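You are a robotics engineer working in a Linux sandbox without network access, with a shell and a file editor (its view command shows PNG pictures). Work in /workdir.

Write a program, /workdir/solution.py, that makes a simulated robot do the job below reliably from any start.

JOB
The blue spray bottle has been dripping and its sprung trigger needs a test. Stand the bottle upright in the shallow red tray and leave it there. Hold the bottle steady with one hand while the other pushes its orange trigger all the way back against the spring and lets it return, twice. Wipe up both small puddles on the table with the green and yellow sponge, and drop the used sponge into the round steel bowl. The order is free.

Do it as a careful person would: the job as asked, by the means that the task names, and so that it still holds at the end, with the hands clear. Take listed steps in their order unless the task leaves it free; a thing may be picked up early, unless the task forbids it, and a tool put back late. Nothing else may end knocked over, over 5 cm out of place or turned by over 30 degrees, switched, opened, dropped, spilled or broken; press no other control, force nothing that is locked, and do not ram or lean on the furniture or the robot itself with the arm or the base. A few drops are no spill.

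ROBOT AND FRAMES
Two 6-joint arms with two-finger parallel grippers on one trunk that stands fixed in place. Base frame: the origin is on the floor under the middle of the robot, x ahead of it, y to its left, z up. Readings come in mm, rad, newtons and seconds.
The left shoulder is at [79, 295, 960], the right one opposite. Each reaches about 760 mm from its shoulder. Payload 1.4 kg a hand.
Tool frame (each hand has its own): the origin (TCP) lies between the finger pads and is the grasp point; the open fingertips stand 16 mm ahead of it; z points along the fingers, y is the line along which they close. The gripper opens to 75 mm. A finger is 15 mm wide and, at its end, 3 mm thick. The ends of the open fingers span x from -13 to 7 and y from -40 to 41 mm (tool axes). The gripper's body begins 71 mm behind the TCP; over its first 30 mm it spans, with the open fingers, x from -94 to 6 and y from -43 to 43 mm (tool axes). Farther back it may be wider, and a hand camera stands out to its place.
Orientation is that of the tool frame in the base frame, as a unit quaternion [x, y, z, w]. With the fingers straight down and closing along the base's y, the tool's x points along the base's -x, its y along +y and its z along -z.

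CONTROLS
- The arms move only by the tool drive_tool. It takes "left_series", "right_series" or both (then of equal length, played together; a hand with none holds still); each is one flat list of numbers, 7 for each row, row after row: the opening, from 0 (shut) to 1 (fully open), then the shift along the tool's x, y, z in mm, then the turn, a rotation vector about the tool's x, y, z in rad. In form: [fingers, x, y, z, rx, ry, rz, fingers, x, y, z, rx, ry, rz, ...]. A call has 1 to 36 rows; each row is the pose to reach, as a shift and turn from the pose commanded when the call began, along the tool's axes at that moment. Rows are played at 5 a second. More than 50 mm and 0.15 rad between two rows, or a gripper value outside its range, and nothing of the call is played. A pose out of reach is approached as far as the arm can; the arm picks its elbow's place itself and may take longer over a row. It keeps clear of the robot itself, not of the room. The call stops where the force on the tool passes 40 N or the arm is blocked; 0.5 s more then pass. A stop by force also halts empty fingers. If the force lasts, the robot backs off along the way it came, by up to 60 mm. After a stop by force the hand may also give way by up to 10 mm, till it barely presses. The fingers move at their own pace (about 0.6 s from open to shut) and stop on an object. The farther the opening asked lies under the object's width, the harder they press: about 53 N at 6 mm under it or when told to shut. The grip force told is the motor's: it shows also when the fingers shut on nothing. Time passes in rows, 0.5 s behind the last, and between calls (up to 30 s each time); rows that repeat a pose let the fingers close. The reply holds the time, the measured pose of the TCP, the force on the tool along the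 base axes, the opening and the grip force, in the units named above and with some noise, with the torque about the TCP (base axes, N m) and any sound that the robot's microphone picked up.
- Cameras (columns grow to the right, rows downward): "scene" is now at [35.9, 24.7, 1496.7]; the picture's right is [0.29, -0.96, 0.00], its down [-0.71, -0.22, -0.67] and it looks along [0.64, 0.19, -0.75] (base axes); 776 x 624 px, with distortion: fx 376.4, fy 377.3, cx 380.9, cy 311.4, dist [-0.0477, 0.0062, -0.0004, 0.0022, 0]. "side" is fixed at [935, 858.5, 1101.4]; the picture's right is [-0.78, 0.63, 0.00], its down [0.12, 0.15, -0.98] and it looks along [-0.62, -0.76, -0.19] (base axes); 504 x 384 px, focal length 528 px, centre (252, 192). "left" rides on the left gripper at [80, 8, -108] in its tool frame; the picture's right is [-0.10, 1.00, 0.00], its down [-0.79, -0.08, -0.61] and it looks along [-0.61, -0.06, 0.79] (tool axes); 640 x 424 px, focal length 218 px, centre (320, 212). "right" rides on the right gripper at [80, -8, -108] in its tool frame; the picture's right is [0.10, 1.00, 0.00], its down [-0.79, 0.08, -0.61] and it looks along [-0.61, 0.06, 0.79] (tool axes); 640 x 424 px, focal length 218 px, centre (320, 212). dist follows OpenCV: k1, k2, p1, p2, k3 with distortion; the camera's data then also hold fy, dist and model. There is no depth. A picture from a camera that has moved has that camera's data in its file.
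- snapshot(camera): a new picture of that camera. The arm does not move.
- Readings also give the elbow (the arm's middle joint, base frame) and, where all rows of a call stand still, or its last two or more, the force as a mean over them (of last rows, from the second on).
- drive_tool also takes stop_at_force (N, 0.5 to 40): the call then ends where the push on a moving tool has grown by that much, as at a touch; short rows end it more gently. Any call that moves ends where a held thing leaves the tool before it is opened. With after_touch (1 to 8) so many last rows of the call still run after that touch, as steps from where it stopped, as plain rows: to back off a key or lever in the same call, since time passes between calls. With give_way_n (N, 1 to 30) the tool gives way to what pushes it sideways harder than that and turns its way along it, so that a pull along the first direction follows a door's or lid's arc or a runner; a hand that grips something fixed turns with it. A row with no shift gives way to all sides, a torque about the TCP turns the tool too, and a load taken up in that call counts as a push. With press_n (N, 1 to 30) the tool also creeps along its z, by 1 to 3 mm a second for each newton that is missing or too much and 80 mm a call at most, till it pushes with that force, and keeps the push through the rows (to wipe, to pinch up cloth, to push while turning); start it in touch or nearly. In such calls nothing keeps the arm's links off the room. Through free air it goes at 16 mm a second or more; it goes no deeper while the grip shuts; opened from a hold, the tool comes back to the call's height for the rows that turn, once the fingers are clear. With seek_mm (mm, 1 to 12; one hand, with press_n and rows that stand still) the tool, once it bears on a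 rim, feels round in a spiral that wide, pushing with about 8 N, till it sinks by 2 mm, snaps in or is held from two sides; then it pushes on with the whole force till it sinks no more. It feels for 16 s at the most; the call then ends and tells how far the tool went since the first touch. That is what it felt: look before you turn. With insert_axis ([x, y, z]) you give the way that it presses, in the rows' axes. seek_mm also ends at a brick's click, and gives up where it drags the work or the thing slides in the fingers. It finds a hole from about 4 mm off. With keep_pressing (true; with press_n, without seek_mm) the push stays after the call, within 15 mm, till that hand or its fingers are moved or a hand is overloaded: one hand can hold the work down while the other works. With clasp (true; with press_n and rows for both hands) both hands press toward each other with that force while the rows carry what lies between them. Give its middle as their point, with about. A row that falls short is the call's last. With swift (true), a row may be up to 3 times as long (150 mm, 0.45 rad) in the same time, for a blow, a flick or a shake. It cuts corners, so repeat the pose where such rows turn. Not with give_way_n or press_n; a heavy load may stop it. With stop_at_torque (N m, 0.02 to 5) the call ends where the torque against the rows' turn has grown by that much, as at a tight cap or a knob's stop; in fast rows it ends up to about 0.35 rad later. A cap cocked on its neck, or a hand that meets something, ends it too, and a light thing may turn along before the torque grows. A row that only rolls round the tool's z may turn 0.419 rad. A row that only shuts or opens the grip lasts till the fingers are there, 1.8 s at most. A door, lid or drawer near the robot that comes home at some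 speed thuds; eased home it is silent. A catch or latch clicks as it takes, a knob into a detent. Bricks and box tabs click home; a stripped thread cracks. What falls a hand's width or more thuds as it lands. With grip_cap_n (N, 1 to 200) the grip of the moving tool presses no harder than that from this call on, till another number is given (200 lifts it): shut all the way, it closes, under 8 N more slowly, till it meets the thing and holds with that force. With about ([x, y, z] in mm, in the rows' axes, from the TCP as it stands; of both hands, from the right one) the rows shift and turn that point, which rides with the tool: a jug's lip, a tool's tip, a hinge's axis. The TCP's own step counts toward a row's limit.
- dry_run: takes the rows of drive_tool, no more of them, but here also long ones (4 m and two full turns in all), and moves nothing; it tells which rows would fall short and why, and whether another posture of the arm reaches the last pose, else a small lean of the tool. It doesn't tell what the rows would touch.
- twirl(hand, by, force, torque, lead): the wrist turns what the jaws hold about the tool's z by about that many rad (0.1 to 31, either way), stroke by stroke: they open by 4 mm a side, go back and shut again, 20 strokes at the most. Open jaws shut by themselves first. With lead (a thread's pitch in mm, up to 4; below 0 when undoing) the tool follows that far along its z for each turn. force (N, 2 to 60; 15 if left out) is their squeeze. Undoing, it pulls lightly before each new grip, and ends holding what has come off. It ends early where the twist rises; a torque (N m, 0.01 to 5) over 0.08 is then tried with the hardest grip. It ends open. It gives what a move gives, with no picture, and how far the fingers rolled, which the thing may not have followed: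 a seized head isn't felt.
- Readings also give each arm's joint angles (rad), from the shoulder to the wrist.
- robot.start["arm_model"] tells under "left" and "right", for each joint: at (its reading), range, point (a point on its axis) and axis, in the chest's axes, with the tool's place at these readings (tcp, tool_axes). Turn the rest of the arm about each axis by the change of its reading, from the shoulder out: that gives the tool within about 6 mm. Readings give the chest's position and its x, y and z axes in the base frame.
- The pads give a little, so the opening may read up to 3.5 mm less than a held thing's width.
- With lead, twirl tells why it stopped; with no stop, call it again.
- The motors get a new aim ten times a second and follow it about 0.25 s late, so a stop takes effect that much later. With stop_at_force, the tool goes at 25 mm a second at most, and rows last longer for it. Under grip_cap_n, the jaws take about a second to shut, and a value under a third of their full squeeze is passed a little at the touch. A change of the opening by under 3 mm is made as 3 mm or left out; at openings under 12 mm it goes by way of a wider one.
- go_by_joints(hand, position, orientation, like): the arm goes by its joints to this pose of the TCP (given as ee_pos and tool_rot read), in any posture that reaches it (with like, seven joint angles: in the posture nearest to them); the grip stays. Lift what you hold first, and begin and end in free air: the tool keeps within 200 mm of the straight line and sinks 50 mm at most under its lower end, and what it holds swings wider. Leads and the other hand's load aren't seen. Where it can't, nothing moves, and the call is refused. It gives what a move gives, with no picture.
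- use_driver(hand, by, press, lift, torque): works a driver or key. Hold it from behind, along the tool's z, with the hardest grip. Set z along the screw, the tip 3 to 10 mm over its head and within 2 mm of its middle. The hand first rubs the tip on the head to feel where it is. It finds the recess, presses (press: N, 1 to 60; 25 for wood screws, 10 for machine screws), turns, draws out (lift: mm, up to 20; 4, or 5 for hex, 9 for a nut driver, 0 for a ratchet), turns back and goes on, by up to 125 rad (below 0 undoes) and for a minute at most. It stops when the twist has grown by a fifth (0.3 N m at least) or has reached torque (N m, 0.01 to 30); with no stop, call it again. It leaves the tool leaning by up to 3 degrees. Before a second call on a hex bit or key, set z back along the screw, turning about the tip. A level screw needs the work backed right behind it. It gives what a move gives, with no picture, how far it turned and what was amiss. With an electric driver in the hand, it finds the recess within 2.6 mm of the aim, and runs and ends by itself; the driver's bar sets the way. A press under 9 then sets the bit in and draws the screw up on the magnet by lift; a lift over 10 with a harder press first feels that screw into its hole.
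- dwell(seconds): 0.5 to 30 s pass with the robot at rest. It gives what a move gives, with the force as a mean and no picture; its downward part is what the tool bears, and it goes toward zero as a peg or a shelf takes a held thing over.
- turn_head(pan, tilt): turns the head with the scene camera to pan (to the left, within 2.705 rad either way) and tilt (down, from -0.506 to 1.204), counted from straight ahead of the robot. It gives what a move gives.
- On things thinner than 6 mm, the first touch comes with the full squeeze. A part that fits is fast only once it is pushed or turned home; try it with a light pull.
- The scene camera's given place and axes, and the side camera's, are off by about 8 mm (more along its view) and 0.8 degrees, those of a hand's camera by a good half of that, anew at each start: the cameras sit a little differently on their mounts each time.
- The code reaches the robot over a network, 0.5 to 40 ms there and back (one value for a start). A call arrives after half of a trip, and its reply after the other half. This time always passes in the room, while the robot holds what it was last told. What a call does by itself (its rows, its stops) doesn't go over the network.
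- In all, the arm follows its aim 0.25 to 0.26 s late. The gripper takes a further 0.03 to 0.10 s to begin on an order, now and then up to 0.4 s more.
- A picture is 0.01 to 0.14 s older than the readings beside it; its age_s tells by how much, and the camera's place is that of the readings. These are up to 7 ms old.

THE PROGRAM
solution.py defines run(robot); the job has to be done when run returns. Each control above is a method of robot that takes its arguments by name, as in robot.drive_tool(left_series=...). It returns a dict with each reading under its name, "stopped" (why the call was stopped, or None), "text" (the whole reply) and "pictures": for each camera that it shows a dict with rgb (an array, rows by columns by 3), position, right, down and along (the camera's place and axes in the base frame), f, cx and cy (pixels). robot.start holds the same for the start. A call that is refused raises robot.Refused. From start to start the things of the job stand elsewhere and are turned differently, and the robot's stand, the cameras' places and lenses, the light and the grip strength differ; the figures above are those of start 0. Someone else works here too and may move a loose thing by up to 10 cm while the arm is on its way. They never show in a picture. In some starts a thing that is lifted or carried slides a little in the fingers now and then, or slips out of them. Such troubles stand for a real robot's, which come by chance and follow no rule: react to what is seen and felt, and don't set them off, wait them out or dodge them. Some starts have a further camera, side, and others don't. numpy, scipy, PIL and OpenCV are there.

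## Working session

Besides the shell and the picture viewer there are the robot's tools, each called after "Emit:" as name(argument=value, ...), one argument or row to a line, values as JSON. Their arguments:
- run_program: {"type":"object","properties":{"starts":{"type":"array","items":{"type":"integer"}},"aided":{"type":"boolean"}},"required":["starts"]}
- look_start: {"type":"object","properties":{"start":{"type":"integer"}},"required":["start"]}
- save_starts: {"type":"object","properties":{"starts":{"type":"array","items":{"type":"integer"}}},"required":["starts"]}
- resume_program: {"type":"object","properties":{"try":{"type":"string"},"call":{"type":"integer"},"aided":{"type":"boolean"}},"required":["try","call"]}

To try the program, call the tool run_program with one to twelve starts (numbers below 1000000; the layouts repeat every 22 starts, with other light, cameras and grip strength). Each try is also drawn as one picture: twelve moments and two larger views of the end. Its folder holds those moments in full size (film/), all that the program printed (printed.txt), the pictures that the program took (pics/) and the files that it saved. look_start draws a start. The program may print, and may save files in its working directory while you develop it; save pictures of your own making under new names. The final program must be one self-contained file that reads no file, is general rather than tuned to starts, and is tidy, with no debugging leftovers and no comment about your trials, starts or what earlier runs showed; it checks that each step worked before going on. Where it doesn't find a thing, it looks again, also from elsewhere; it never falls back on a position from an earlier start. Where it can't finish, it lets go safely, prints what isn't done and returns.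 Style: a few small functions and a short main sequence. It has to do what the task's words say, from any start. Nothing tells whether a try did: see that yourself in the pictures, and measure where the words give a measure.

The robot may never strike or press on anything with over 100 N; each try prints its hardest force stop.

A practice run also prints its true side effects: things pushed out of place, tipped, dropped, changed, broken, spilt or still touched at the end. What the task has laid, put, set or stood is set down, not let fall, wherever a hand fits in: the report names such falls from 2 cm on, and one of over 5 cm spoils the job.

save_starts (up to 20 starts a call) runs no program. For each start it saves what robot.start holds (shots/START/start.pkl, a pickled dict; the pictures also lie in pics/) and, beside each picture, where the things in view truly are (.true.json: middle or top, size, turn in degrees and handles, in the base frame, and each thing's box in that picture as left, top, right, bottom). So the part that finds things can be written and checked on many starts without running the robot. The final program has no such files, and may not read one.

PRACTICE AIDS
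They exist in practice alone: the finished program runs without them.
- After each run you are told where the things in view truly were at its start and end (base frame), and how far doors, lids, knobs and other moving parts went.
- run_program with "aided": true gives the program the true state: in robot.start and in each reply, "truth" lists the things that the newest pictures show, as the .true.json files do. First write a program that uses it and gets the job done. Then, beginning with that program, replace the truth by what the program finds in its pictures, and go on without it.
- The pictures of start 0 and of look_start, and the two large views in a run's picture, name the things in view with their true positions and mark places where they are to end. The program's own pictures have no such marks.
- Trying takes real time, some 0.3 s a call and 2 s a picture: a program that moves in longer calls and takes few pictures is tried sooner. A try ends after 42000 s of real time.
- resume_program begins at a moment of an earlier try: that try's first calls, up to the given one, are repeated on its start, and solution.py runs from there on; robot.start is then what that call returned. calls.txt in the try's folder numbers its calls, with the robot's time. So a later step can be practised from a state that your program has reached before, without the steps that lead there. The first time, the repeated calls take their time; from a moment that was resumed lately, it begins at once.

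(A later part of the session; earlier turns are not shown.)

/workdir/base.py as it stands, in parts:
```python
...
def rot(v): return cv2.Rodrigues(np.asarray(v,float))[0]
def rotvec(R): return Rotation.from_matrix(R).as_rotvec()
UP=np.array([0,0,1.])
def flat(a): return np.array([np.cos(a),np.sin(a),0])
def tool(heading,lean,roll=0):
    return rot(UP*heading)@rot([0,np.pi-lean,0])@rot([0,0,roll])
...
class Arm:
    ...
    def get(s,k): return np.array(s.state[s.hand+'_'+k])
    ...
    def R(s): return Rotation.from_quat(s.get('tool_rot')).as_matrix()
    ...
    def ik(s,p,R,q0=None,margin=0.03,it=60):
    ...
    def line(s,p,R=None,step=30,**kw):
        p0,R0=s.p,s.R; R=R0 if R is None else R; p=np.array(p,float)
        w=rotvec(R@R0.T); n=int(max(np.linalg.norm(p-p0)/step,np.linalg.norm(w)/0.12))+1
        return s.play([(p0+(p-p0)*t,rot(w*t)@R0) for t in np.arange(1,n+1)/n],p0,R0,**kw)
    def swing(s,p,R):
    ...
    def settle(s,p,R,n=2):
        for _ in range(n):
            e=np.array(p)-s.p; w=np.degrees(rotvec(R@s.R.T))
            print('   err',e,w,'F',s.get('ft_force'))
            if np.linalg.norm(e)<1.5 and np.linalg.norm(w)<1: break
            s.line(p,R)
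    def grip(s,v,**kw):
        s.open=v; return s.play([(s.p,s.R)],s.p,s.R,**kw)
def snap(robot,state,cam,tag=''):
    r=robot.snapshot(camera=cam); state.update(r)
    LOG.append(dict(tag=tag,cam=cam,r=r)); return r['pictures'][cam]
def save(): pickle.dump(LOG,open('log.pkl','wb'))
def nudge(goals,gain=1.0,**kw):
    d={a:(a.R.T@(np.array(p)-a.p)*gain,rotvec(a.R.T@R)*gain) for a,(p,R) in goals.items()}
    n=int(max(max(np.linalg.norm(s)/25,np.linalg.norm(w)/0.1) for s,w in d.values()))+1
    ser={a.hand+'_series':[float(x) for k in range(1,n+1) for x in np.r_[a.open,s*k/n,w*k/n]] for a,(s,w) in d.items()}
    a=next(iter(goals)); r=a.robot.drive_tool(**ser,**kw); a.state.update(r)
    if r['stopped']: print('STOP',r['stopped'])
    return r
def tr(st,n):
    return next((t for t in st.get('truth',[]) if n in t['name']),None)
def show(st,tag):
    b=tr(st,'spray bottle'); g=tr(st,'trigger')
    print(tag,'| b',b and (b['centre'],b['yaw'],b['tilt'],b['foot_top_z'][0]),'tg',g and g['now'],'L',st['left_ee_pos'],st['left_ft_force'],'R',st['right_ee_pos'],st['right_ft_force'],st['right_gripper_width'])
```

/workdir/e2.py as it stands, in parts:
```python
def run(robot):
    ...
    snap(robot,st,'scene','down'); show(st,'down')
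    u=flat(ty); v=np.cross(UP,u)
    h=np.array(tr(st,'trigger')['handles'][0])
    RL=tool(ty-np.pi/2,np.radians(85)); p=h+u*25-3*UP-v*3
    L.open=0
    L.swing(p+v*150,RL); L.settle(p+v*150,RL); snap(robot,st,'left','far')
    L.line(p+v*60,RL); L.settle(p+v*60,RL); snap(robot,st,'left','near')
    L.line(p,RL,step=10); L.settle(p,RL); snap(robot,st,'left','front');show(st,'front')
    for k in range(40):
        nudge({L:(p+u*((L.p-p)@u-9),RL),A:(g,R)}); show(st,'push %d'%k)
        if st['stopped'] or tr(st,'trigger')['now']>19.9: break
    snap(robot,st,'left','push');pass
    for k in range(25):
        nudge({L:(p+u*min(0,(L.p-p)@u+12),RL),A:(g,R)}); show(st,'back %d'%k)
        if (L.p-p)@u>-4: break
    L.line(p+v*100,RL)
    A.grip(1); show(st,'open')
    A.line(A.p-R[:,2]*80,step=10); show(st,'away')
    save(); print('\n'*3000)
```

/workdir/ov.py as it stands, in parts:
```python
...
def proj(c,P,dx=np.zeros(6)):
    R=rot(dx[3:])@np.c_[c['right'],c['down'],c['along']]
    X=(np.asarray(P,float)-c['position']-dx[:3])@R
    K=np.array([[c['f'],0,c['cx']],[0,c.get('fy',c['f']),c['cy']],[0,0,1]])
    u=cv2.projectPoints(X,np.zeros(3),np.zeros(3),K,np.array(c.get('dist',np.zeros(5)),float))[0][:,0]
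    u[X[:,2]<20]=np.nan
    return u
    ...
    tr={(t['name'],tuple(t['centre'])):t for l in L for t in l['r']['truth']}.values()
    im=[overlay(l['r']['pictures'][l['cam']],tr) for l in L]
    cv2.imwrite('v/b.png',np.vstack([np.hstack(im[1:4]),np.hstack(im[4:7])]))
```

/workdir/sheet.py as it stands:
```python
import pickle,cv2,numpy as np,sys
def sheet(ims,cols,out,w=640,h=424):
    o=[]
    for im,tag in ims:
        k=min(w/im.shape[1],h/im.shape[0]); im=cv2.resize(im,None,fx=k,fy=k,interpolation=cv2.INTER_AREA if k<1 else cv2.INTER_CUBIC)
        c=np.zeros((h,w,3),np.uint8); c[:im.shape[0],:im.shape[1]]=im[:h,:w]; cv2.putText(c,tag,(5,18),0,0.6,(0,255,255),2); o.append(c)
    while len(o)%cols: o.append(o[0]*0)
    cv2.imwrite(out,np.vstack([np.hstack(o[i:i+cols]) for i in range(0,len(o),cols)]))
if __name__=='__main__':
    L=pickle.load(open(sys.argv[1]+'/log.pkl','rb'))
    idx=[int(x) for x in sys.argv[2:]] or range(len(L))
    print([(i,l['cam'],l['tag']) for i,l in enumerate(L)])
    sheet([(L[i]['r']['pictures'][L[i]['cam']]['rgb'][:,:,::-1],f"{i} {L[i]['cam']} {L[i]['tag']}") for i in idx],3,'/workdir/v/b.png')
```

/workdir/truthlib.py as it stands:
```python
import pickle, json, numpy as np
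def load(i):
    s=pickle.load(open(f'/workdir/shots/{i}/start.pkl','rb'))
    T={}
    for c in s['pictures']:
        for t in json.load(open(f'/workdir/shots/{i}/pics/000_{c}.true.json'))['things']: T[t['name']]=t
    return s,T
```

```bash
cd /workdir; f(){ sed 's/, / /g; s/\.0//g'; }; for s in 24 68 90; do echo == $s; grep -E "^(push|STOP)" runs/006_start$s/printed.txt | f | awk 'NR%3==0{print} {l=$0} END{print l}' | tail -4; done; echo == 46; grep -v '^$' runs/006_start46/printed.txt | f | head -20; echo == 23;  grep -v '^$' runs/006_start23/printed.txt | f | sed -n 12,36p
```

```text
== 24
push 14 | b ([515 -88 878] -158 2 764) tg 12.6 L [540.2 -83.7 939.6] [17.3 2.1 -4.7] R [508.5 -95.7 972] [-15.7 -3.6 8.4] 23.8
push 17 | b ([514 -88 878] -158 2 764) tg 15.3 L [537.7 -84.4 940] [21.8 1.7 -2.6] R [508.2 -95.3 972.1] [-16.5 -1.9 10.8] 23.8
push 20 | b ([513 -87 878] -158 2 764) tg 19.3 L [534.3 -85.8 940.7] [29.8 1 -5.1] R [508.3 -95.4 972.1] [-21 -2 12.3] 23.8
STOP stopped in row 1 (left hand): the arm was blocked; the commanded pose is now the measured one
== 68
push 11 | b ([519 -90 878] -159 2 764) tg 12.9 L [544.1 -82.5 939.2] [13.5 2.5 -4.5] R [509.7 -96 971.4] [-8.8 -3.1 6.9] 23.8
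push 14 | b ([518 -89 878] -158 2 764) tg 13.4 L [541.3 -82.4 939.9] [17.3 3 -5.2] R [509.1 -95.2 971.6] [-12.4 -2.5 9.3] 23.8
push 17 | b ([517 -89 878] -158 2 764) tg 20 L [537.9 -85.6 940.3] [24.3 2.1 -5.1] R [509.5 -96.4 971.3] [-15.5 -2.6 13.2] 23.8
STOP stopped in row 1 (left hand): the arm was blocked; the commanded pose is now the measured one
== 90
push 14 | b ([512 -89 878] -158 3 763) tg 10.9 L [539.9 -82.6 940.3] [22.6 -0.4 -4.3] R [508.5 -95.4 972.2] [-10 0.4 10.7] 23.7
push 17 | b ([511 -88 878] -157 3 763) tg 15.1 L [536 -84 940.5] [23.7 0.2 -5.4] R [507.4 -95.5 971.8] [-18.7 -1.8 11.2] 23.7
push 20 | b ([511 -88 878] -157 3 763) tg 20 L [533.3 -86.2 941] [27.1 1.7 -5.5] R [508.3 -96.3 971.7] [-20.7 -0.8 15] 23.7
STOP stopped in row 1 (left hand): the arm was blocked; the commanded pose is now the measured one
== 46
   err [ 0.5 -1.4 -3.6] [-0.4  0.1 -0. ] F [-1.1 -1.5  1.3]
   err [ 0.3 -0.8 -1. ] [-0.4  0.1  0.1] F [-1.6 -0.6  3.2]
   err [4.8 4.  6.1] [ 0.3 -0.5  0.6] F [-5.5 -0.9  0.2]
   err [-2.9 -0.4 -3.5] [0.2 0.7 0.1] F [-1.9 -0.9  0.4]
at | b ([516 -228 872] 164 0 760) tg -0 L [200.7 420.8 1015] [2.1 0.9 1.2] R [509.1 -224.5 967.3] [-2.2 -1.7 -0.3] 74.9
shut | b ([516 -227 873] 164 0 760) tg -0 L [200.7 420.7 1015] [2.1 1 0.6] R [509.2 -224.5 966.8] [-0.9 0 -1] 23.8
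   err [10.2  1.1 34.5] [ 1.2 -5.5 -0.6] F [-3.4 -1.6 -8.4]
   err [ 8.7  0.5 14.2] [ 0.7 -3.4 -0.7] F [ 2.7  0.  -8.1]
   err [2.9 0.4 4.7] [ 0.4 -1.2 -0.4] F [ 1.4  0.  -7.3]
lift | b ([513 -229 909] 164 1 796) tg -0 L [200.6 420.7 1015] [1.2 1 1.5] R [507 -225.1 1005.3] [5.9 1.2 -4.3] 23.8
STOP stopped in row 2 (right hand): the held thing left the tool; the commanded pose is now the measured one
   err [-13.8 108.5 -45.1] [-4.   7.6 33. ] F [ 0.9  0.6 -0.5]
   err [ 0.7  1.8 -1. ] [-0.2  0.2  0.7] F [-5.3 -3.2 -1.8]
over | b ([514 -233 873] 164 1 760) tg -0 L [200.7 420.7 1014.9] [0.2 -0.4 0.6] R [506.6 -99.6 1004.6] [-4.4 -1.9 -1.1] 0
down | b ([514 -233 873] 164 0 760) tg -0 L [200.7 420.8 1014.9] [-0.2 -0.2 0.1] R [507.6 -99.3 962] [0 0.3 2.3] 0
down | b ([514 -233 873] 164 0 760) tg -0 L [200.7 420.8 1014.9] [-0.6 0.9 0] R [507.3 -99.2 961.7] [-3.7 -2 0.3] 0
down | b ([514 -233 873] 164 0 760) tg -0 L [200.7 420.8 1014.9] [0 0 -0.6] R [507.5 -99.7 961.8] [0 -0.7 2] 0
down | b ([514 -233 873] 164 0 760) tg -0 L [200.7 420.8 1014.9] [-0.6 0.2 0.2] R [507.4 -99.7 961.8] [1.3 0.7 0.5] 0
down | b ([514 -233 873] 164 0 760) tg -0 L [200.7 420.8 1014.9] [-1 0.4 0.2] R [507.4 -99.7 961.8] [0.9 0.8 0.9] 0
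down | b ([514 -233 873] 164 0 760) tg -0 L [200.7 420.8 1014.9] [-0.8 0.4 0.4] R [507.7 -101.2 961.2] [-0.1 -0.9 0.6] 0
== 23
   err [-1.3 -0.8  0.2] [-0.1  0.2  0.6] F [-2.7 -3.  -5.5]
over | b ([476 -96 918] 158 8 801) tg -0 L [202.7 420.4 1013.9] [2 0.3 1.1] R [474.7 -82 1005.8] [1.7 3.9 -3.3] 24
down | b ([479 -94 880] 159 8 762) tg -0 L [202.6 420.3 1013.9] [3 1.2 0.6] R [476.2 -80.8 966.5] [-1.1 0.9 -1.3] 24
down | b ([479 -94 880] 158 8 762) tg -0 L [202.6 420.3 1013.9] [3.1 0.8 1] R [476 -81.1 966.5] [-1.9 -1.5 -3.8] 24
down | b ([479 -94 880] 158 7 762) tg -0 L [202.6 420.3 1013.9] [2.4 0.8 1.6] R [475.6 -81.4 966.3] [0.5 0.5 -1.1] 24
down | b ([478 -94 880] 158 7 762) tg -0 L [202.6 420.3 1013.9] [0.4 0.6 1.2] R [475.5 -81.7 965.9] [-1.9 -2.1 -2.7] 24
down | b ([478 -94 880] 158 7 762) tg -0 L [202.6 420.3 1013.9] [1.2 1.5 1] R [475.4 -81.7 966] [1.6 3.9 -1.4] 24
down | b ([478 -94 880] 158 7 762) tg -0 L [202.6 420.3 1013.9] [0.7 0 0.3] R [475.2 -81.6 965.9] [1.7 2 0.9] 24
down | b ([478 -95 880] 158 7 762) tg -0 L [202.5 420.3 1013.9] [1.3 1.4 0.5] R [474.8 -81.8 965.9] [1.9 1.9 1.1] 24
down | b ([478 -95 880] 158 7 762) tg -0 L [202.5 420.3 1013.9] [1.3 1.4 0.5] R [474.8 -81.8 965.9] [1.9 1.9 1.1] 24
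IK fail [593.6  23.1 942. ] 56.13810765577682
   err [39.8  5.2  2.5] [  1.3   1.  -12.3] F [-3.5  0.5  0.8]
   err [39.5  4.7  2.5] [  1.3   1.1 -12.2] F [-6.3 -0.3  0.5]
   err [  2.  -69.9   0.6] [  1.5   1.5 -11.2] F [-9.2  0.8  1.9]
   err [  3.3 -66.9   0.8] [  1.5   1.5 -11. ] F [-5.2  1.3  0.9]
   err [-11.9 -80.7  -2.2] [ 1.8  1.  -7.5] F [-6.7  2.   0. ]
   err [ -8.6 -69.8  -2.7] [ 1.7  0.8 -6.3] F [-8.2  4.2  1.7]
front | b ([477 -95 880] 158 7 762) tg -0 L [538.6 -51.2 944.8] [-3 2 1.1] R [474.5 -82.1 965.7] [0.1 -0.1 0.3] 24
push 0 | b ([476 -96 880] 158 8 762) tg -0 L [527.6 -69.9 944.1] [1.4 -1.5 0.7] R [474.1 -82.8 965.4] [-1.3 -1.2 -0.8] 24
push 1 | b ([476 -96 880] 158 8 763) tg -0 L [521.7 -76 940.1] [1.2 -0.7 -0.2] R [474.4 -82.7 965.3] [-2.2 -1.4 -0.5] 24
push 2 | b ([475 -98 880] 158 9 763) tg -0 L [512.4 -82.8 932.3] [6.1 -1.5 -0.7] R [473.8 -83.5 964.9] [-3.4 -4 -1.9] 24
push 3 | b ([473 -102 880] 158 10 762) tg -0 L [509.1 -84.4 934.3] [-3 1.7 -0.9] R [473 -85.3 964.8] [-0.2 1.1 1.1] 24
push 4 | b ([473 -103 880] 158 10 762) tg -0 L [507.2 -85.8 935] [0.8 2.8 -2.8] R [472.8 -85.9 964.8] [-0.4 1.9 4.3] 24
push 5 | b ([473 -103 880] 158 10 762) tg -0 L [507 -86.2 935.2] [3.5 2.5 -3.9] R [472.6 -85.8 964.7] [-2.3 1.1 3.3] 24
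push 6 | b ([469 -110 880] 158 11 762) tg -0 L [488.7 -100 938.2] [2.4 2.3 -4] R [469.2 -90.8 964.1] [-4 -1.8 1.3] 24
```

```bash
cd /workdir; python3 - <<'E'
s=open('e2.py').read()
a=s.index("    for k in range(40):"); b=s.index("    L.line(p+v*100,RL)")
new='''    pc,Rc=L.p,L.R
    for k in range(40):
        goal=p+u*((L.p-p)@u-9); d=L.R.T@(goal-L.p); w=rotvec(L.R.T@RL)
        pc=pc+Rc@d; Rc=Rc@rot(w)
        nudge({L:(goal,RL),A:(g,R)})
        qc,e=L.ik(pc,Rc,L.q)
        print(k,'tg',tr(st,'trigger')['now'],'F',L.get('ft_force'),'T',L.get('wrist_torque').tolist(),'off',pc-L.p,round(np.linalg.norm(pc-L.p)),np.degrees(rotvec(Rc@L.R.T)),'dq',np.degrees(qc-L.q),round(e))
        if st['stopped']: break
    for k in range(25):
        nudge({L:(p+u*min(0,(L.p-p)@u+12),RL),A:(g,R)})
        if (L.p-p)@u>-12: break
    show(st,'back')
    for F in (10,20,28,28):
        r=robot.drive_tool(left_series=[0,0,0,0,0,0,0]*15,press_n=F,insert_axis=[float(x) for x in L.R.T@-u]); st.update(r); show(st,'press %d %s'%(F,r['stopped']))
        print([l for l in r['text'].split('\\n') if not l.startswith(('left_','right_','chest','head'))])
'''
open('e3.py','w').write(s[:a]+new+s[b:])
E
cat base.py e3.py > solution.py
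```

```text
(no output)
```

Emit:
run_program(
  starts=[90],
  aided=true,
)

```text
start 90: the program ran to its end; ended at 81 s after 74 calls; force stops 0; side effects: sponge was laid on the spill, not wiped over it; picture: runs/007_start90/film.png
truly, at the start (base frame, mm): spray bottle middle [516.0, -228.0, 872.0], turned 164.0 degrees; red scrap tray middle [507.0, -100.0, 771.0], turned -159.0 degrees; glass cleaner bottle trigger middle [546.0, -236.0, 940.0], turned to -0.0 degrees (shut 0.0, open 20.0); sponge middle [356.0, 116.0, 776.0]; rinse bowl middle [442.0, 424.0, 791.0], turned -62.0 degrees; steel dish middle [450.0, -550.0, 771.0], turned -90.0 degrees; pierced flasher leaf middle [451.0, -550.0, 765.0], turned -88.0 degrees; spoilt leaf middle [501.0, -84.0, 765.0], turned -151.0 degrees; spoilt leaf middle [514.0, -117.0, 765.0], turned 34.0 degrees
truly, at the end (base frame, mm): spray bottle middle [518.0, -109.0, 877.0], turned -159.0 degrees; red scrap tray middle [506.0, -100.0, 771.0], turned -159.0 degrees; glass cleaner bottle trigger middle [547.0, -98.0, 945.0], turned to -0.0 degrees (shut 0.0, open 20.0); sponge middle [356.0, 116.0, 776.0]; rinse bowl middle [442.0, 424.0, 791.0], turned -62.0 degrees; marker pen middle [666.0, -44.0, 779.0], turned -169.0 degrees; spoilt leaf middle [500.0, -84.0, 765.0], turned -150.0 degrees; spoilt leaf middle [513.0, -117.0, 764.0], turned 35.0 degrees; marker cap middle [675.0, -96.0, 780.0], turned -169.0 degrees; green disc middle [805.0, -55.0, 773.0], turned -78.0 degrees; spindle cover middle [815.0, 135.0, 788.0], turned -90.0 degrees; rough flasher leaf middle [665.0, 284.0, 761.0], turned -70.0 degrees; teak board middle [750.0, -165.0, 766.0], turned -90.0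 degrees; spare disc middle [815.0, 135.0, 771.0], turned -16.0 degrees; spare disc middle [815.0, 135.0, 770.0], turned -53.0 degrees; spare disc middle [815.0, 135.0, 769.0], turned -90.0 degrees
truly, parts that move: glass cleaner bottle trigger turns from 0 (shut) to 20 (open) degrees: -0 at the start, -0 to 20 on the way, -0 at the end
```

```bash
cd /workdir; grep -v '^$' runs/007_start90/printed.txt | sed 's/, / /g; s/\.0 / /g' | sed -n '/^front/,$p' | awk 'NR%2==1 || NR>20'
```

```text
front | b ([523 -92 878.0] -159 2 764.0) tg -0 L [580.6 -71.4 937.4] [-1.5 0.3 -0.6] R [511.5 -98.8 971.4] [0.6 0.7 2.8] 23.7
1 tg -0 F [10.1 -3.3 -2.4] T [0.04 0.19 -0.04] off [-2.1 -1.1  9.4] 10 [-0.7 -1.3 -0.6] dq [ 0.1 -0.9  0.4 -1.  -0.6 -0. ] 0
3 tg -0 F [2.3 0.  0.2] T [0 -0.04 -0.06] off [-7.7 -6.1 11.7] 15 [-0.9 -1.3 -2. ] dq [ 0.5 -1.   0.5 -1.1 -1.6 -0. ] 0
5 tg -0 F [ 3.5  0.7 -0.6] T [0.02 0.07 0.08] off [-22.3 -16.3  11.8] 30 [-1.  -0.7 -5.5] dq [ 1.5 -1.3  0.5 -0.4 -4.   0.2] 0
7 tg -0 F [ 8.8 -0.2 -1.8] T [-0.06 0.02 0.13] off [-37.2 -24.3  11.6] 46 [-1.2  0.  -9.6] dq [ 2.1 -1.3  0.6 -0.1 -7.4  0.4] 0
9 tg 5.1 F [13.6 -1.5 -3.3] T [-0.04 0.11 0.03] off [-50.1 -30.8  11.5] 60 [ -1.4   1.1 -12. ] dq [ 3.  -1.7  1.1  0.2 -9.2  1.1] 0
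11 tg 12.3 F [17.  -0.6 -4.4] T [-0.02 0.12 -0.15] off [-61.7 -37.9  12.8] 74 [ -1.8   1.5 -14.4] dq [  3.9  -1.9   1.3  -0.2 -10.7   1.7] 0
13 tg 13.7 F [18.9  0.8 -4.1] T [-0.09 0.2 -0.21] off [-76.6 -45.   14.9] 90 [ -1.8   1.7 -17.4] dq [  4.9  -2.5   1.8   0.3 -12.7   1.6] 0
15 tg 19.4 F [22.8  0.  -6. ] T [-0.11 0.34 -0.2] off [-90.4 -51.3  16.5] 105 [ -1.9   1.9 -20.7] dq [  5.8  -2.7   1.6   0.6 -15.    1.4] 0
17 tg 20 F [26.2  1.7 -6.6] T [-0.18 0.42 -0.24] off [-106.5  -57.8   17.6] 122 [ -2.1   2.4 -24.4] dq [  6.9  -2.8   1.6   1.2 -17.8   1.5] 0
19 tg 20 F [26.7  3.8 -7.3] T [-0.29 0.29 -0.16] off [-123.9  -62.4   17.8] 140 [ -2.2   3.2 -27.9] dq [  7.9  -3.1   2.2   0.9 -20.4   2.1] 0
20 tg 20 F [25.3  5.4 -5.7] T [-0.17 0.34 -0.35] off [-131.5  -64.7   17.9] 148 [ -2.3   4.  -29.6] dq [  8.3  -3.1   2.1   1.1 -21.5   2.6] 0
21 tg 20 F [30.3  2.4 -7.6] T [-0.26 0.22 -0.31] off [-140.6  -67.3   17.5] 157 [ -2.4   4.7 -31.7] dq [  8.9  -3.1   2.1   1.2 -23.1   3.2] 0
STOP stopped in row 1 (left hand): the arm was blocked; the commanded pose is now the measured one
22 tg -0 F [-5.3  3.1  0.9] T [-0.01 -0.08 0.08] off [-166.5  -79.7   16.6] 185 [ -2.9   7.4 -39.2] dq [  9.8  -2.9   1.8   2.1 -30.1   4.8] 0
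back | b ([519 -92 878.0] -159 2 764.0) tg -0 L [573.4 -73.8 938.8] [-5.8 2.3 0.5] R [512.2 -97.4 972.7] [-1.6 -0.3 3.8] 23.7
press 10 None | b ([518 -92 878.0] -158 3 763.0) tg -0 L [549.6 -74.9 926.4] [8.9 -1.3 -1.1] R [512.2 -96.2 972.6] [-2.2 -0.4 2.8] 23.7
['time_s: 64.5' "left joints allow a turn about the tool's z of: [1.92 -2.094]" 'stops so far: 1']
press 20 None | b ([520 -101 878.0] -160 4 763.0) tg -0 L [451 -114.2 927.5] [2.4 -3.2 -2.6] R [514.2 -102.5 972.7] [-1.3 -0.3 2.1] 23.7
['time_s: 68.0' "left joints allow a turn about the tool's z of: [1.92 -2.094]" 'stops so far: 1']
press 28 None | b ([520 -101 878.0] -160 4 763.0) tg -0 L [375.8 -141.4 927.5] [3.5 -1.6 -1.8] R [514.3 -102.5 972.7] [-0.5 -1 3.4] 23.7
['time_s: 71.6' "left joints allow a turn about the tool's z of: [1.92 -2.094]" 'stops so far: 1']
press 28 None | b ([521 -101 878.0] -160 4 763.0) tg -0 L [300.8 -170.8 928.7] [2.8 -2.7 -2.6] R [514.3 -102.4 972.7] [-2.3 -0.5 2.1] 23.7
['time_s: 75.1' "left joints allow a turn about the tool's z of: [1.92 -1.92]" 'stops so far: 1']
open | b ([518 -109 877.0] -159 0 765.0) tg -0 L [542.5 27.7 945.4] [-3.5 1.2 0.8] R [515.3 -102.3 971.4] [-1.4 -0.3 1.3] 74.3
away | b ([518 -109 877.0] -159 0 765.0) tg -0 L [542.6 27.7 945.4] [-4.7 1 0.6] R [450.4 -127.6 1002.8] [3.3 1.1 0.5] 74.3
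```

```bash
cd /workdir; cat > e4.py <<'E'
def run(robot):
    st=dict(robot.start); L=Arm(robot,'left',st); A=Arm(robot,'right',st)
    L.swing([200,420,1015],tool(0.6,0))
    A.swing([200,-420,1015],tool(-0.6,0))
    robot.turn_head(pan=0,tilt=1.0)
    snap(robot,st,'scene','park')
    b=tr(st,'spray bottle')
    yaw=np.radians(b['yaw']+180); ty=np.radians(90)
    ax=np.r_[b['centre'][:2],760]-9.5*flat(yaw)
    be=np.radians(65)
    R=tool(yaw,be); g=ax+205*UP
    A.swing(g-R[:,2]*80,R); A.settle(g-R[:,2]*80,R); snap(robot,st,'right','pre')
    A.line(g,R,step=10); A.settle(g,R); show(st,'at')
    A.grip(0); show(st,'shut'); snap(robot,st,'right','shut')
    A.line(g+45*UP,R,step=10); A.settle(g+45*UP,R,3); show(st,'lift')
    R=tool(ty,be); ax=np.r_[440,30,760]; g=ax+205*UP
    A.line(g+45*UP,R,step=20); A.settle(g+35*UP,R); show(st,'over')
    A.line(g,R,step=10)
    for k in range(3):
        nudge({A:(g-8*UP,R)}); show(st,'down')
    A.grip(1); A.settle(g,R,3); show(st,'open'); snap(robot,st,'right','regrasp'); A.grip(0)
    g=A.p; R=A.R
    snap(robot,st,'scene','down'); show(st,'down')
    u=flat(ty); v=np.cross(UP,u)
    h=np.array(tr(st,'trigger')['handles'][0])
    RL=tool(ty+np.pi,np.radians(90),-np.pi/2); p=h+u*(16+12)-7*UP
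    print('cam side',RL[:,0])
    L.open=0
    L.swing(p+u*90+UP*60,RL); L.line(p+u*80,RL); L.settle(p+u*80,RL); snap(robot,st,'left','far')
    L.line(p+u*30,RL); L.settle(p+u*30,RL); snap(robot,st,'left','near')
    L.line(p,RL,step=10); L.settle(p,RL); snap(robot,st,'left','front');show(st,'front');snap(robot,st,'scene','front')
    for rep in range(2):
      for k in range(40):
        nudge({L:(p+u*((L.p-p)@u-7),RL),A:(g,R)}); show(st,'push %d'%k)
        if st['stopped'] or np.dot(st['left_ft_force'],u)>33: break
      snap(robot,st,'left','push');snap(robot,st,'scene','push');snap(robot,st,'right','push')
      for k in range(25):
        nudge({L:(p+u*min(0,(L.p-p)@u+15),RL),A:(g,R)}); show(st,'back %d'%k)
        if (L.p-p)@u>-4: break
    L.line(p+u*80,RL)
    A.grip(1); show(st,'open')
    A.line(A.p-R[:,2]*80,step=10); show(st,'away')
    save(); print('\n'*3000)
E
cat base.py e4.py > solution.py
```

```text
(no output)
```

Emit:
run_program(
  starts=[24],
  aided=true,
)

```text
start 24: the program ran to its end; ended at 105 s after 132 calls; force stops 0; side effects: spray trigger is still touched; sponge was laid on the spill, not wiped over it; picture: runs/008_start24/film.png
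truly, at the start (base frame, mm): spray bottle middle [516.0, -228.0, 872.0], turned 164.0 degrees; red scrap tray middle [507.0, -100.0, 771.0], turned -159.0 degrees; glass cleaner bottle trigger middle [546.0, -236.0, 940.0], turned to -0.0 degrees (shut 0.0, open 20.0); sponge middle [356.0, 116.0, 776.0]; rinse bowl middle [442.0, 424.0, 791.0], turned -62.0 degrees; steel dish middle [450.0, -550.0, 771.0], turned -90.0 degrees; pierced flasher leaf middle [451.0, -550.0, 765.0], turned -88.0 degrees; spoilt leaf middle [501.0, -84.0, 765.0], turned -151.0 degrees; spoilt leaf middle [514.0, -117.0, 765.0], turned 34.0 degrees
truly, at the end (base frame, mm): spray bottle middle [446.0, 83.0, 879.0], turned -89.0 degrees; red scrap tray middle [507.0, -100.0, 771.0], turned -159.0 degrees; glass cleaner bottle trigger middle [441.0, 99.0, 951.0], turned to -0.0 degrees (shut 0.0, open 20.0); sponge middle [356.0, 116.0, 776.0]; rinse bowl middle [442.0, 424.0, 791.0], turned -62.0 degrees; spoilt leaf middle [501.0, -84.0, 765.0], turned -151.0 degrees; spoilt leaf middle [514.0, -117.0, 765.0], turned 34.0 degrees; marker pen middle [666.0, -44.0, 779.0], turned -169.0 degrees; rough flasher leaf middle [665.0, 284.0, 761.0], turned -70.0 degrees; marker cap middle [675.0, -96.0, 780.0], turned -169.0 degrees; smooth flasher leaf middle [675.0, 356.0, 761.0], turned -98.0 degrees; spindle cover middle [815.0, 135.0, 788.0], turned -90.0 degrees; spare disc middle [815.0, 135.0, 771.0], turned -16.0 degrees; spare disc middle [815.0, 135.0, 770.0], turned -53.0 degrees; spare disc middle [815.0, 135.0, 769.0], turned -90.0 degrees; teak board middle [750.0, -165.0, 766.0], turned -90.0 degrees
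truly, parts that move: glass cleaner bottle trigger turns from 0 (shut) to 20 (open) degrees: -0 at the start, -0 to 20 on the way, -0 at the end
```

```bash
cd /workdir; grep -v -E '^$|err' runs/008_start24/printed.txt | sed 's/, / /g; s/\.0\b//g' | head -42;  python3 sheet.py runs/008_start24 5 6 7 9 10 8
```

```text
at | b ([516 -228 872] 164 0 760) tg -0 L [200.2 421.8 1015.2] [2.7 0.8 2.8] R [509 -224.7 967.4] [-0.5 0.3 1.1] 75
shut | b ([516 -226 873] 164 1 760) tg -0 L [200.2 421.8 1015.2] [1.5 1.1 1.1] R [509 -224.8 967.1] [-1.1 -0.5 -0.4] 23.8
lift | b ([513 -230 914] 164 2 800) tg -0 L [199.9 421.7 1015.4] [1.7 0.2 1.5] R [507 -226 1009.9] [-0.1 -0.3 -7.7] 23.8
over | b ([446 45 891] -91 5 775) tg -0 L [199.8 421.6 1015.4] [2.3 1.1 0.1] R [441.6 30.5 994.7] [6.4 2.2 -2.8] 23.8
down | b ([453 55 874] -90 6 759) tg -0 L [199.7 421.6 1015.4] [1.6 0.6 1.3] R [444.5 35.7 974] [2 -0.5 1.6] 23.8
down | b ([454 55 874] -90 6 759) tg -0 L [199.7 421.6 1015.4] [1.4 0.5 0.7] R [444 35.9 973.5] [2.7 -0.1 3.8] 23.8
down | b ([454 55 874] -90 6 759) tg -0 L [199.7 421.6 1015.3] [1.6 0.4 0.8] R [444.2 35.7 972.5] [-0.1 -0.5 5.6] 23.8
open | b ([465 55 873] -90 1 760) tg -0 L [199.6 421.6 1015.3] [2.2 0 1.5] R [440.5 28.9 962.4] [0 0.5 -3.3] 74.8
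down | b ([447 56 873] -90 4 759) tg -0 L [199.6 421.5 1015.3] [1.7 1.5 0.4] R [441.9 29.6 964.5] [0.8 0.4 -0.3] 23.8
cam side [-1.  0. -0.]
IK fail [443. 211. 989.] 262.1316097001562
front | b ([447 55 873] -90 4 759) tg -0 L [441.6 137.9 930.1] [6.2 0.9 -3.2] R [441.6 29.3 964.6] [1.6 0.4 0.1] 23.8
push 0 | b ([447 55 873] -90 4 759) tg -0 L [442.5 136.6 930.9] [3.5 1.2 -2] R [441.5 29.3 964.6] [2.7 0.5 0.1] 23.8
push 1 | b ([447 55 873] -90 4 759) tg -0 L [442.9 135.4 929.7] [6.8 2.7 -2.6] R [441.3 29.1 964.3] [0.1 0.2 0] 23.8
push 2 | b ([447 55 873] -90 4 759) tg -0 L [443.5 132.5 928.6] [4 1.3 -3] R [441.4 29.1 964.4] [1.6 0.8 -0.1] 23.8
push 3 | b ([447 55 873] -90 4 759) tg -0 L [443.4 130.1 928.7] [5.2 1.2 -3.7] R [441.4 29.1 964.4] [1.8 0.9 -1] 23.8
push 4 | b ([447 55 873] -90 4 759) tg -0 L [443.5 128.2 929.7] [6 1.3 -3.9] R [441 29.5 964.5] [2.7 1.2 -0.6] 23.8
push 5 | b ([447 55 873] -90 4 759) tg -0 L [443 128 929.8] [6.7 2.1 -3.4] R [441.5 29 964.4] [-2 -0.3 -0.1] 23.8
push 6 | b ([447 55 873] -90 4 759) tg -0 L [442.4 126 930.1] [6.9 1.7 -4.4] R [441.2 29.4 964.4] [-1.2 -0.9 -0.2] 23.8
push 7 | b ([447 55 873] -90 4 759) tg -0 L [442.5 125.2 929.6] [2.4 0.8 -2.2] R [441.5 29.1 964.4] [-5.6 -0.6 0.2] 23.8
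push 8 | b ([447 55 873] -90 4 759) tg -0 L [442.7 123.9 929.6] [5.3 1.5 -2.4] R [441.3 29.3 964.4] [-4.7 -0.3 0.6] 23.8
push 9 | b ([447 55 873] -90 4 759) tg -0 L [442.4 122 929.1] [3.8 2.2 -1.7] R [442.1 29.5 964.2] [-7.8 -3.5 0.1] 23.8
push 10 | b ([447 55 873] -90 4 759) tg -0 L [444.1 121 931.3] [3.8 0.3 -1.8] R [442 29.7 964.4] [1.6 -0.1 -0.3] 23.8
push 11 | b ([447 55 873] -90 4 759) tg -0 L [444.4 117.5 937.8] [-0.2 1 2.2] R [441.6 30 964.4] [-2.7 -0.7 1.2] 23.8
push 12 | b ([447 55 873] -90 4 759) tg -0 L [442.1 110.5 928.4] [0.6 0.8 2.5] R [442.3 29.7 964.5] [2.2 1.2 -0.4] 23.8
push 13 | b ([447 56 873] -90 4 759) tg -0 L [440.2 103.8 928.2] [0.7 0.5 0] R [442.2 30 964.4] [2.8 0.9 -0.9] 23.8
push 14 | b ([448 55 873] -90 4 759) tg -0 L [441.1 100.3 928.4] [-4.8 2.5 0.4] R [442.6 29.5 964.3] [1.3 1 -0.4] 23.8
push 15 | b ([450 52 873] -90 4 759) tg -0 L [443.2 97.1 925.1] [-5.1 4.3 0.7] R [443.3 27.4 964.4] [-1.5 -2 0.6] 23.8
push 16 | b ([450 51 873] -91 4 759) tg 1.2 L [444 94.8 925.4] [1.3 7.8 -4] R [443.5 26.9 964.7] [4.6 -1.6 -0.3] 23.8
push 17 | b ([451 48 873] -91 4 759) tg 3 L [444.7 90.8 925.9] [-0.3 7.3 -2.1] R [443.9 25 964.9] [1.9 -3.7 -0.1] 23.8
push 18 | b ([451 48 873] -91 4 759) tg 8.3 L [444.5 86.4 925.8] [-2.8 8.6 -1.8] R [444 24.8 964.8] [-1.9 -7.4 -0.2] 23.8
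push 19 | b ([451 48 873] -91 4 759) tg 14.5 L [444.2 81.5 925.9] [-4 9.8 -3.8] R [443.5 25.1 964.9] [-0.7 -7.8 0.7] 23.8
push 20 | b ([451 48 873] -91 4 759) tg 20 L [443.7 77.7 926.7] [-0.5 10.7 -6.5] R [443.4 25.5 964.7] [-3.1 -10.4 1.2] 23.8
push 21 | b ([451 48 873] -91 4 759) tg 20 L [444.3 76.7 926.8] [2 13.7 -6.8] R [443.2 25.6 964.8] [-1.5 -11 2.8] 23.8
push 22 | b ([451 47 873] -91 4 759) tg 20 L [444.4 75.2 926.6] [-4.2 17.8 -5] R [443.4 25.4 964.8] [-3.2 -13.9 2.8] 23.8
push 23 | b ([451 46 873] -92 4 759) tg 20 L [444.7 73.7 927] [0.9 19.1 -7.4] R [443.5 25 964.9] [-3 -15.6 4.8] 23.8
push 24 | b ([452 44 873] -92 4 759) tg 20 L [445.2 71.5 927.2] [0.7 20.3 -7.6] R [443.9 23.7 965] [-9.6 -19.1 3.7] 23.8
push 25 | b ([453 44 873] -92 4 758) tg 20 L [445.3 70.6 927.2] [3.2 23.1 -9.6] R [443.9 24 965.2] [-6.8 -21.8 4] 23.8
push 26 | b ([452 41 874] -92 4 758) tg 20 L [445.2 68.1 927.3] [4.1 25.2 -10.2] R [443.3 23.5 965.7] [-3.7 -24.5 8.1] 23.8
push 27 | b ([453 37 874] -93 6 756) tg 20 L [446.6 65.6 927] [5.5 27.1 -10.2] R [444.4 24.5 966.5] [-2.7 -24.5 9.5] 24
push 28 | b ([454 11 879] -94 22 755) tg 20 L [446.4 53.8 923] [3 24.4 -5.5] R [444.9 28.4 968.3] [1.6 -23.4 10.7] 24
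push 29 | b ([444 4 898] -92 38 777) tg 19.9 L [432.9 35.2 923.5] [1.4 19.2 -5.7] R [434 46.2 975.1] [-3.6 -19.7 8.8] 23.8
[(0, 'scene', 'park'), (1, 'right', 'pre'), (2, 'right', 'shut'), (3, 'right', 'regrasp'), (4, 'scene', 'down'), (5, 'left', 'far'), (6, 'left', 'near'), (7, 'left', 'front'), (8, 'scene', 'front'), (9, 'left', 'push'), (10, 'scene', 'push'), (11, 'right', 'push'), (12, 'left', 'push'), (13, 'scene', 'push'), (14, 'right', 'push')]
```

View /workdir/v/b.png

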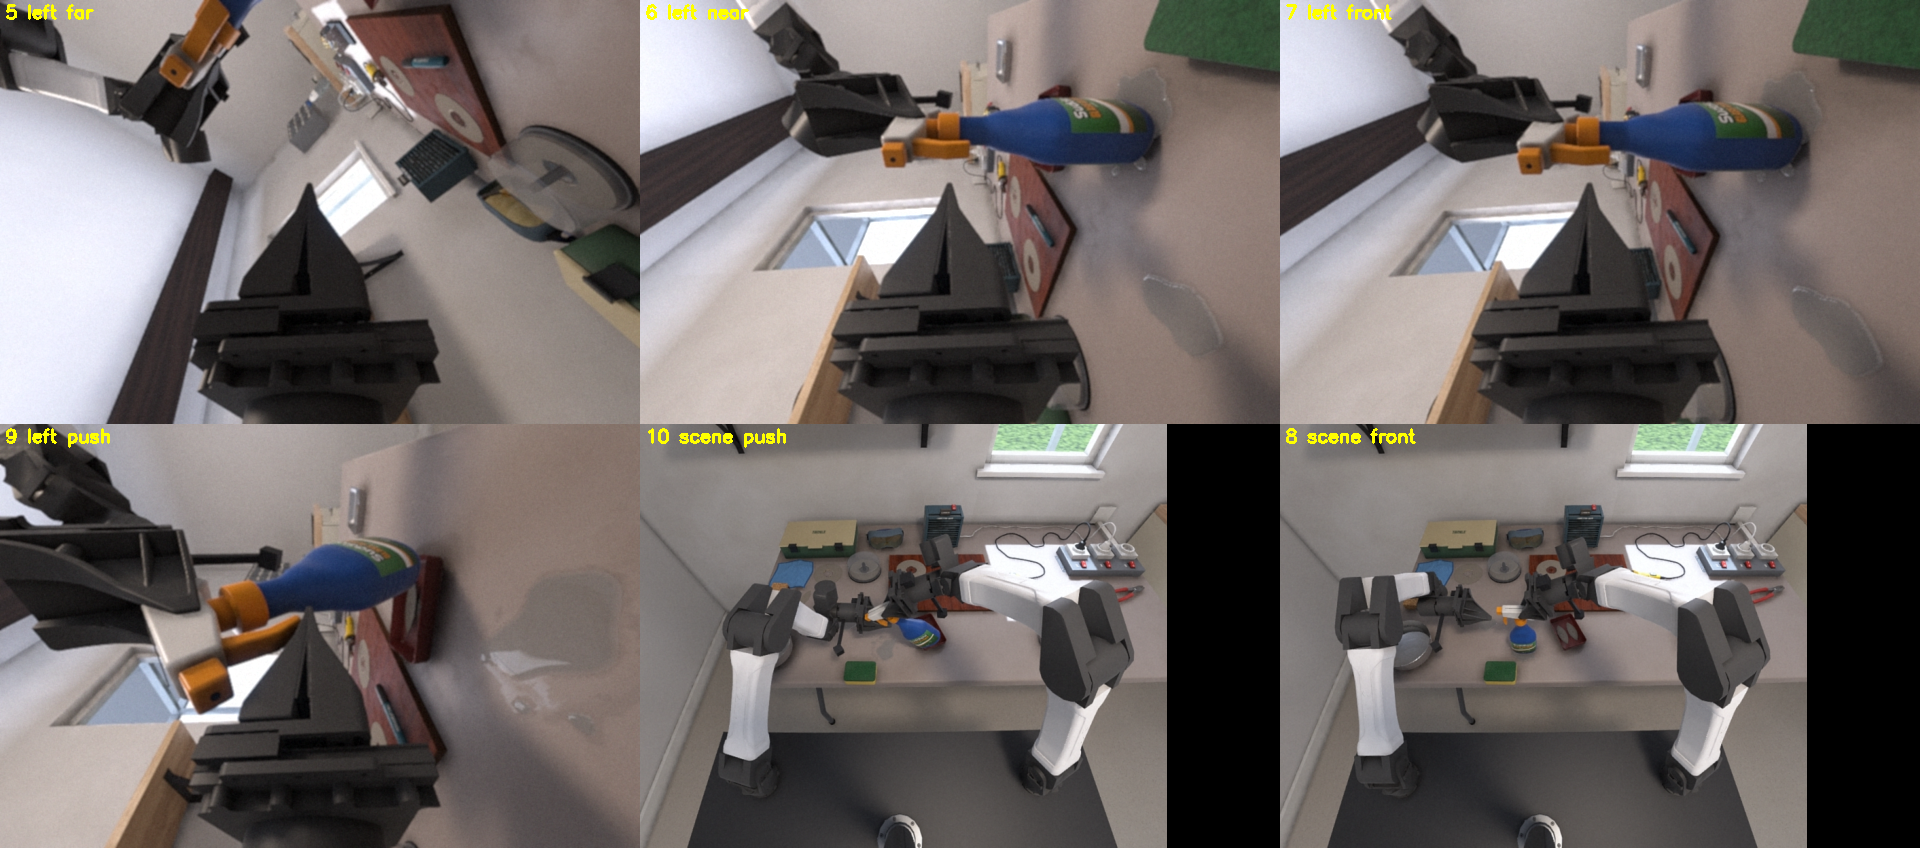

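```bash
cd /workdir
cat > prof.py <<'E'
from ov import *
from truthlib import *
def rect(c,ax,yaw,k=4):
    u=np.arange(-60,80,1/k); z=np.arange(235,-10,-1/k); U,Z=np.meshgrid(u,z)
    P=ax+U[...,None]*flat(yaw)+Z[...,None]*UP
    px=proj(c,P.reshape(-1,3)).reshape(*U.shape,2).astype(np.float32)
    im=cv2.remap(c['rgb'][:,:,::-1].copy(),px[...,0],px[...,1],cv2.INTER_CUBIC)
    for a in range(-60,80,20): cv2.line(im,((a+60)*k,0),((a+60)*k,2000),(0,255,255),1); cv2.putText(im,str(a),((a+60)*k+2,12),0,0.4,(0,255,255))
    for a in range(0,235,20): cv2.line(im,(0,(235-a)*k),(2000,(235-a)*k),(0,255,255),1); cv2.putText(im,str(a),(2,(235-a)*k-2),0,0.4,(0,255,255))
    return im
L=pickle.load(open('runs/005_start2/log.pkl','rb'))
ims=[]
for i in (4,5):
    r=L[i]['r']; b=[t for t in r['truth'] if t['name']=='spray bottle'][0]; yaw=np.radians(b['yaw']+180)
    ims.append(rect(r['pictures']['left'],np.r_[b['centre'][:2],765]-9.5*flat(yaw),yaw))
for i in (1,):
    s,T=load(i); b=T['spray bottle']; yaw=np.radians(b['yaw']+180)
    ims.append(rect(s['pictures']['side'],np.r_[b['centre'][:2],760]-9.5*flat(yaw),yaw))
cv2.imwrite('v/a.png',np.hstack(ims))
E
python3 prof.py
```

```text
(no output)
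```

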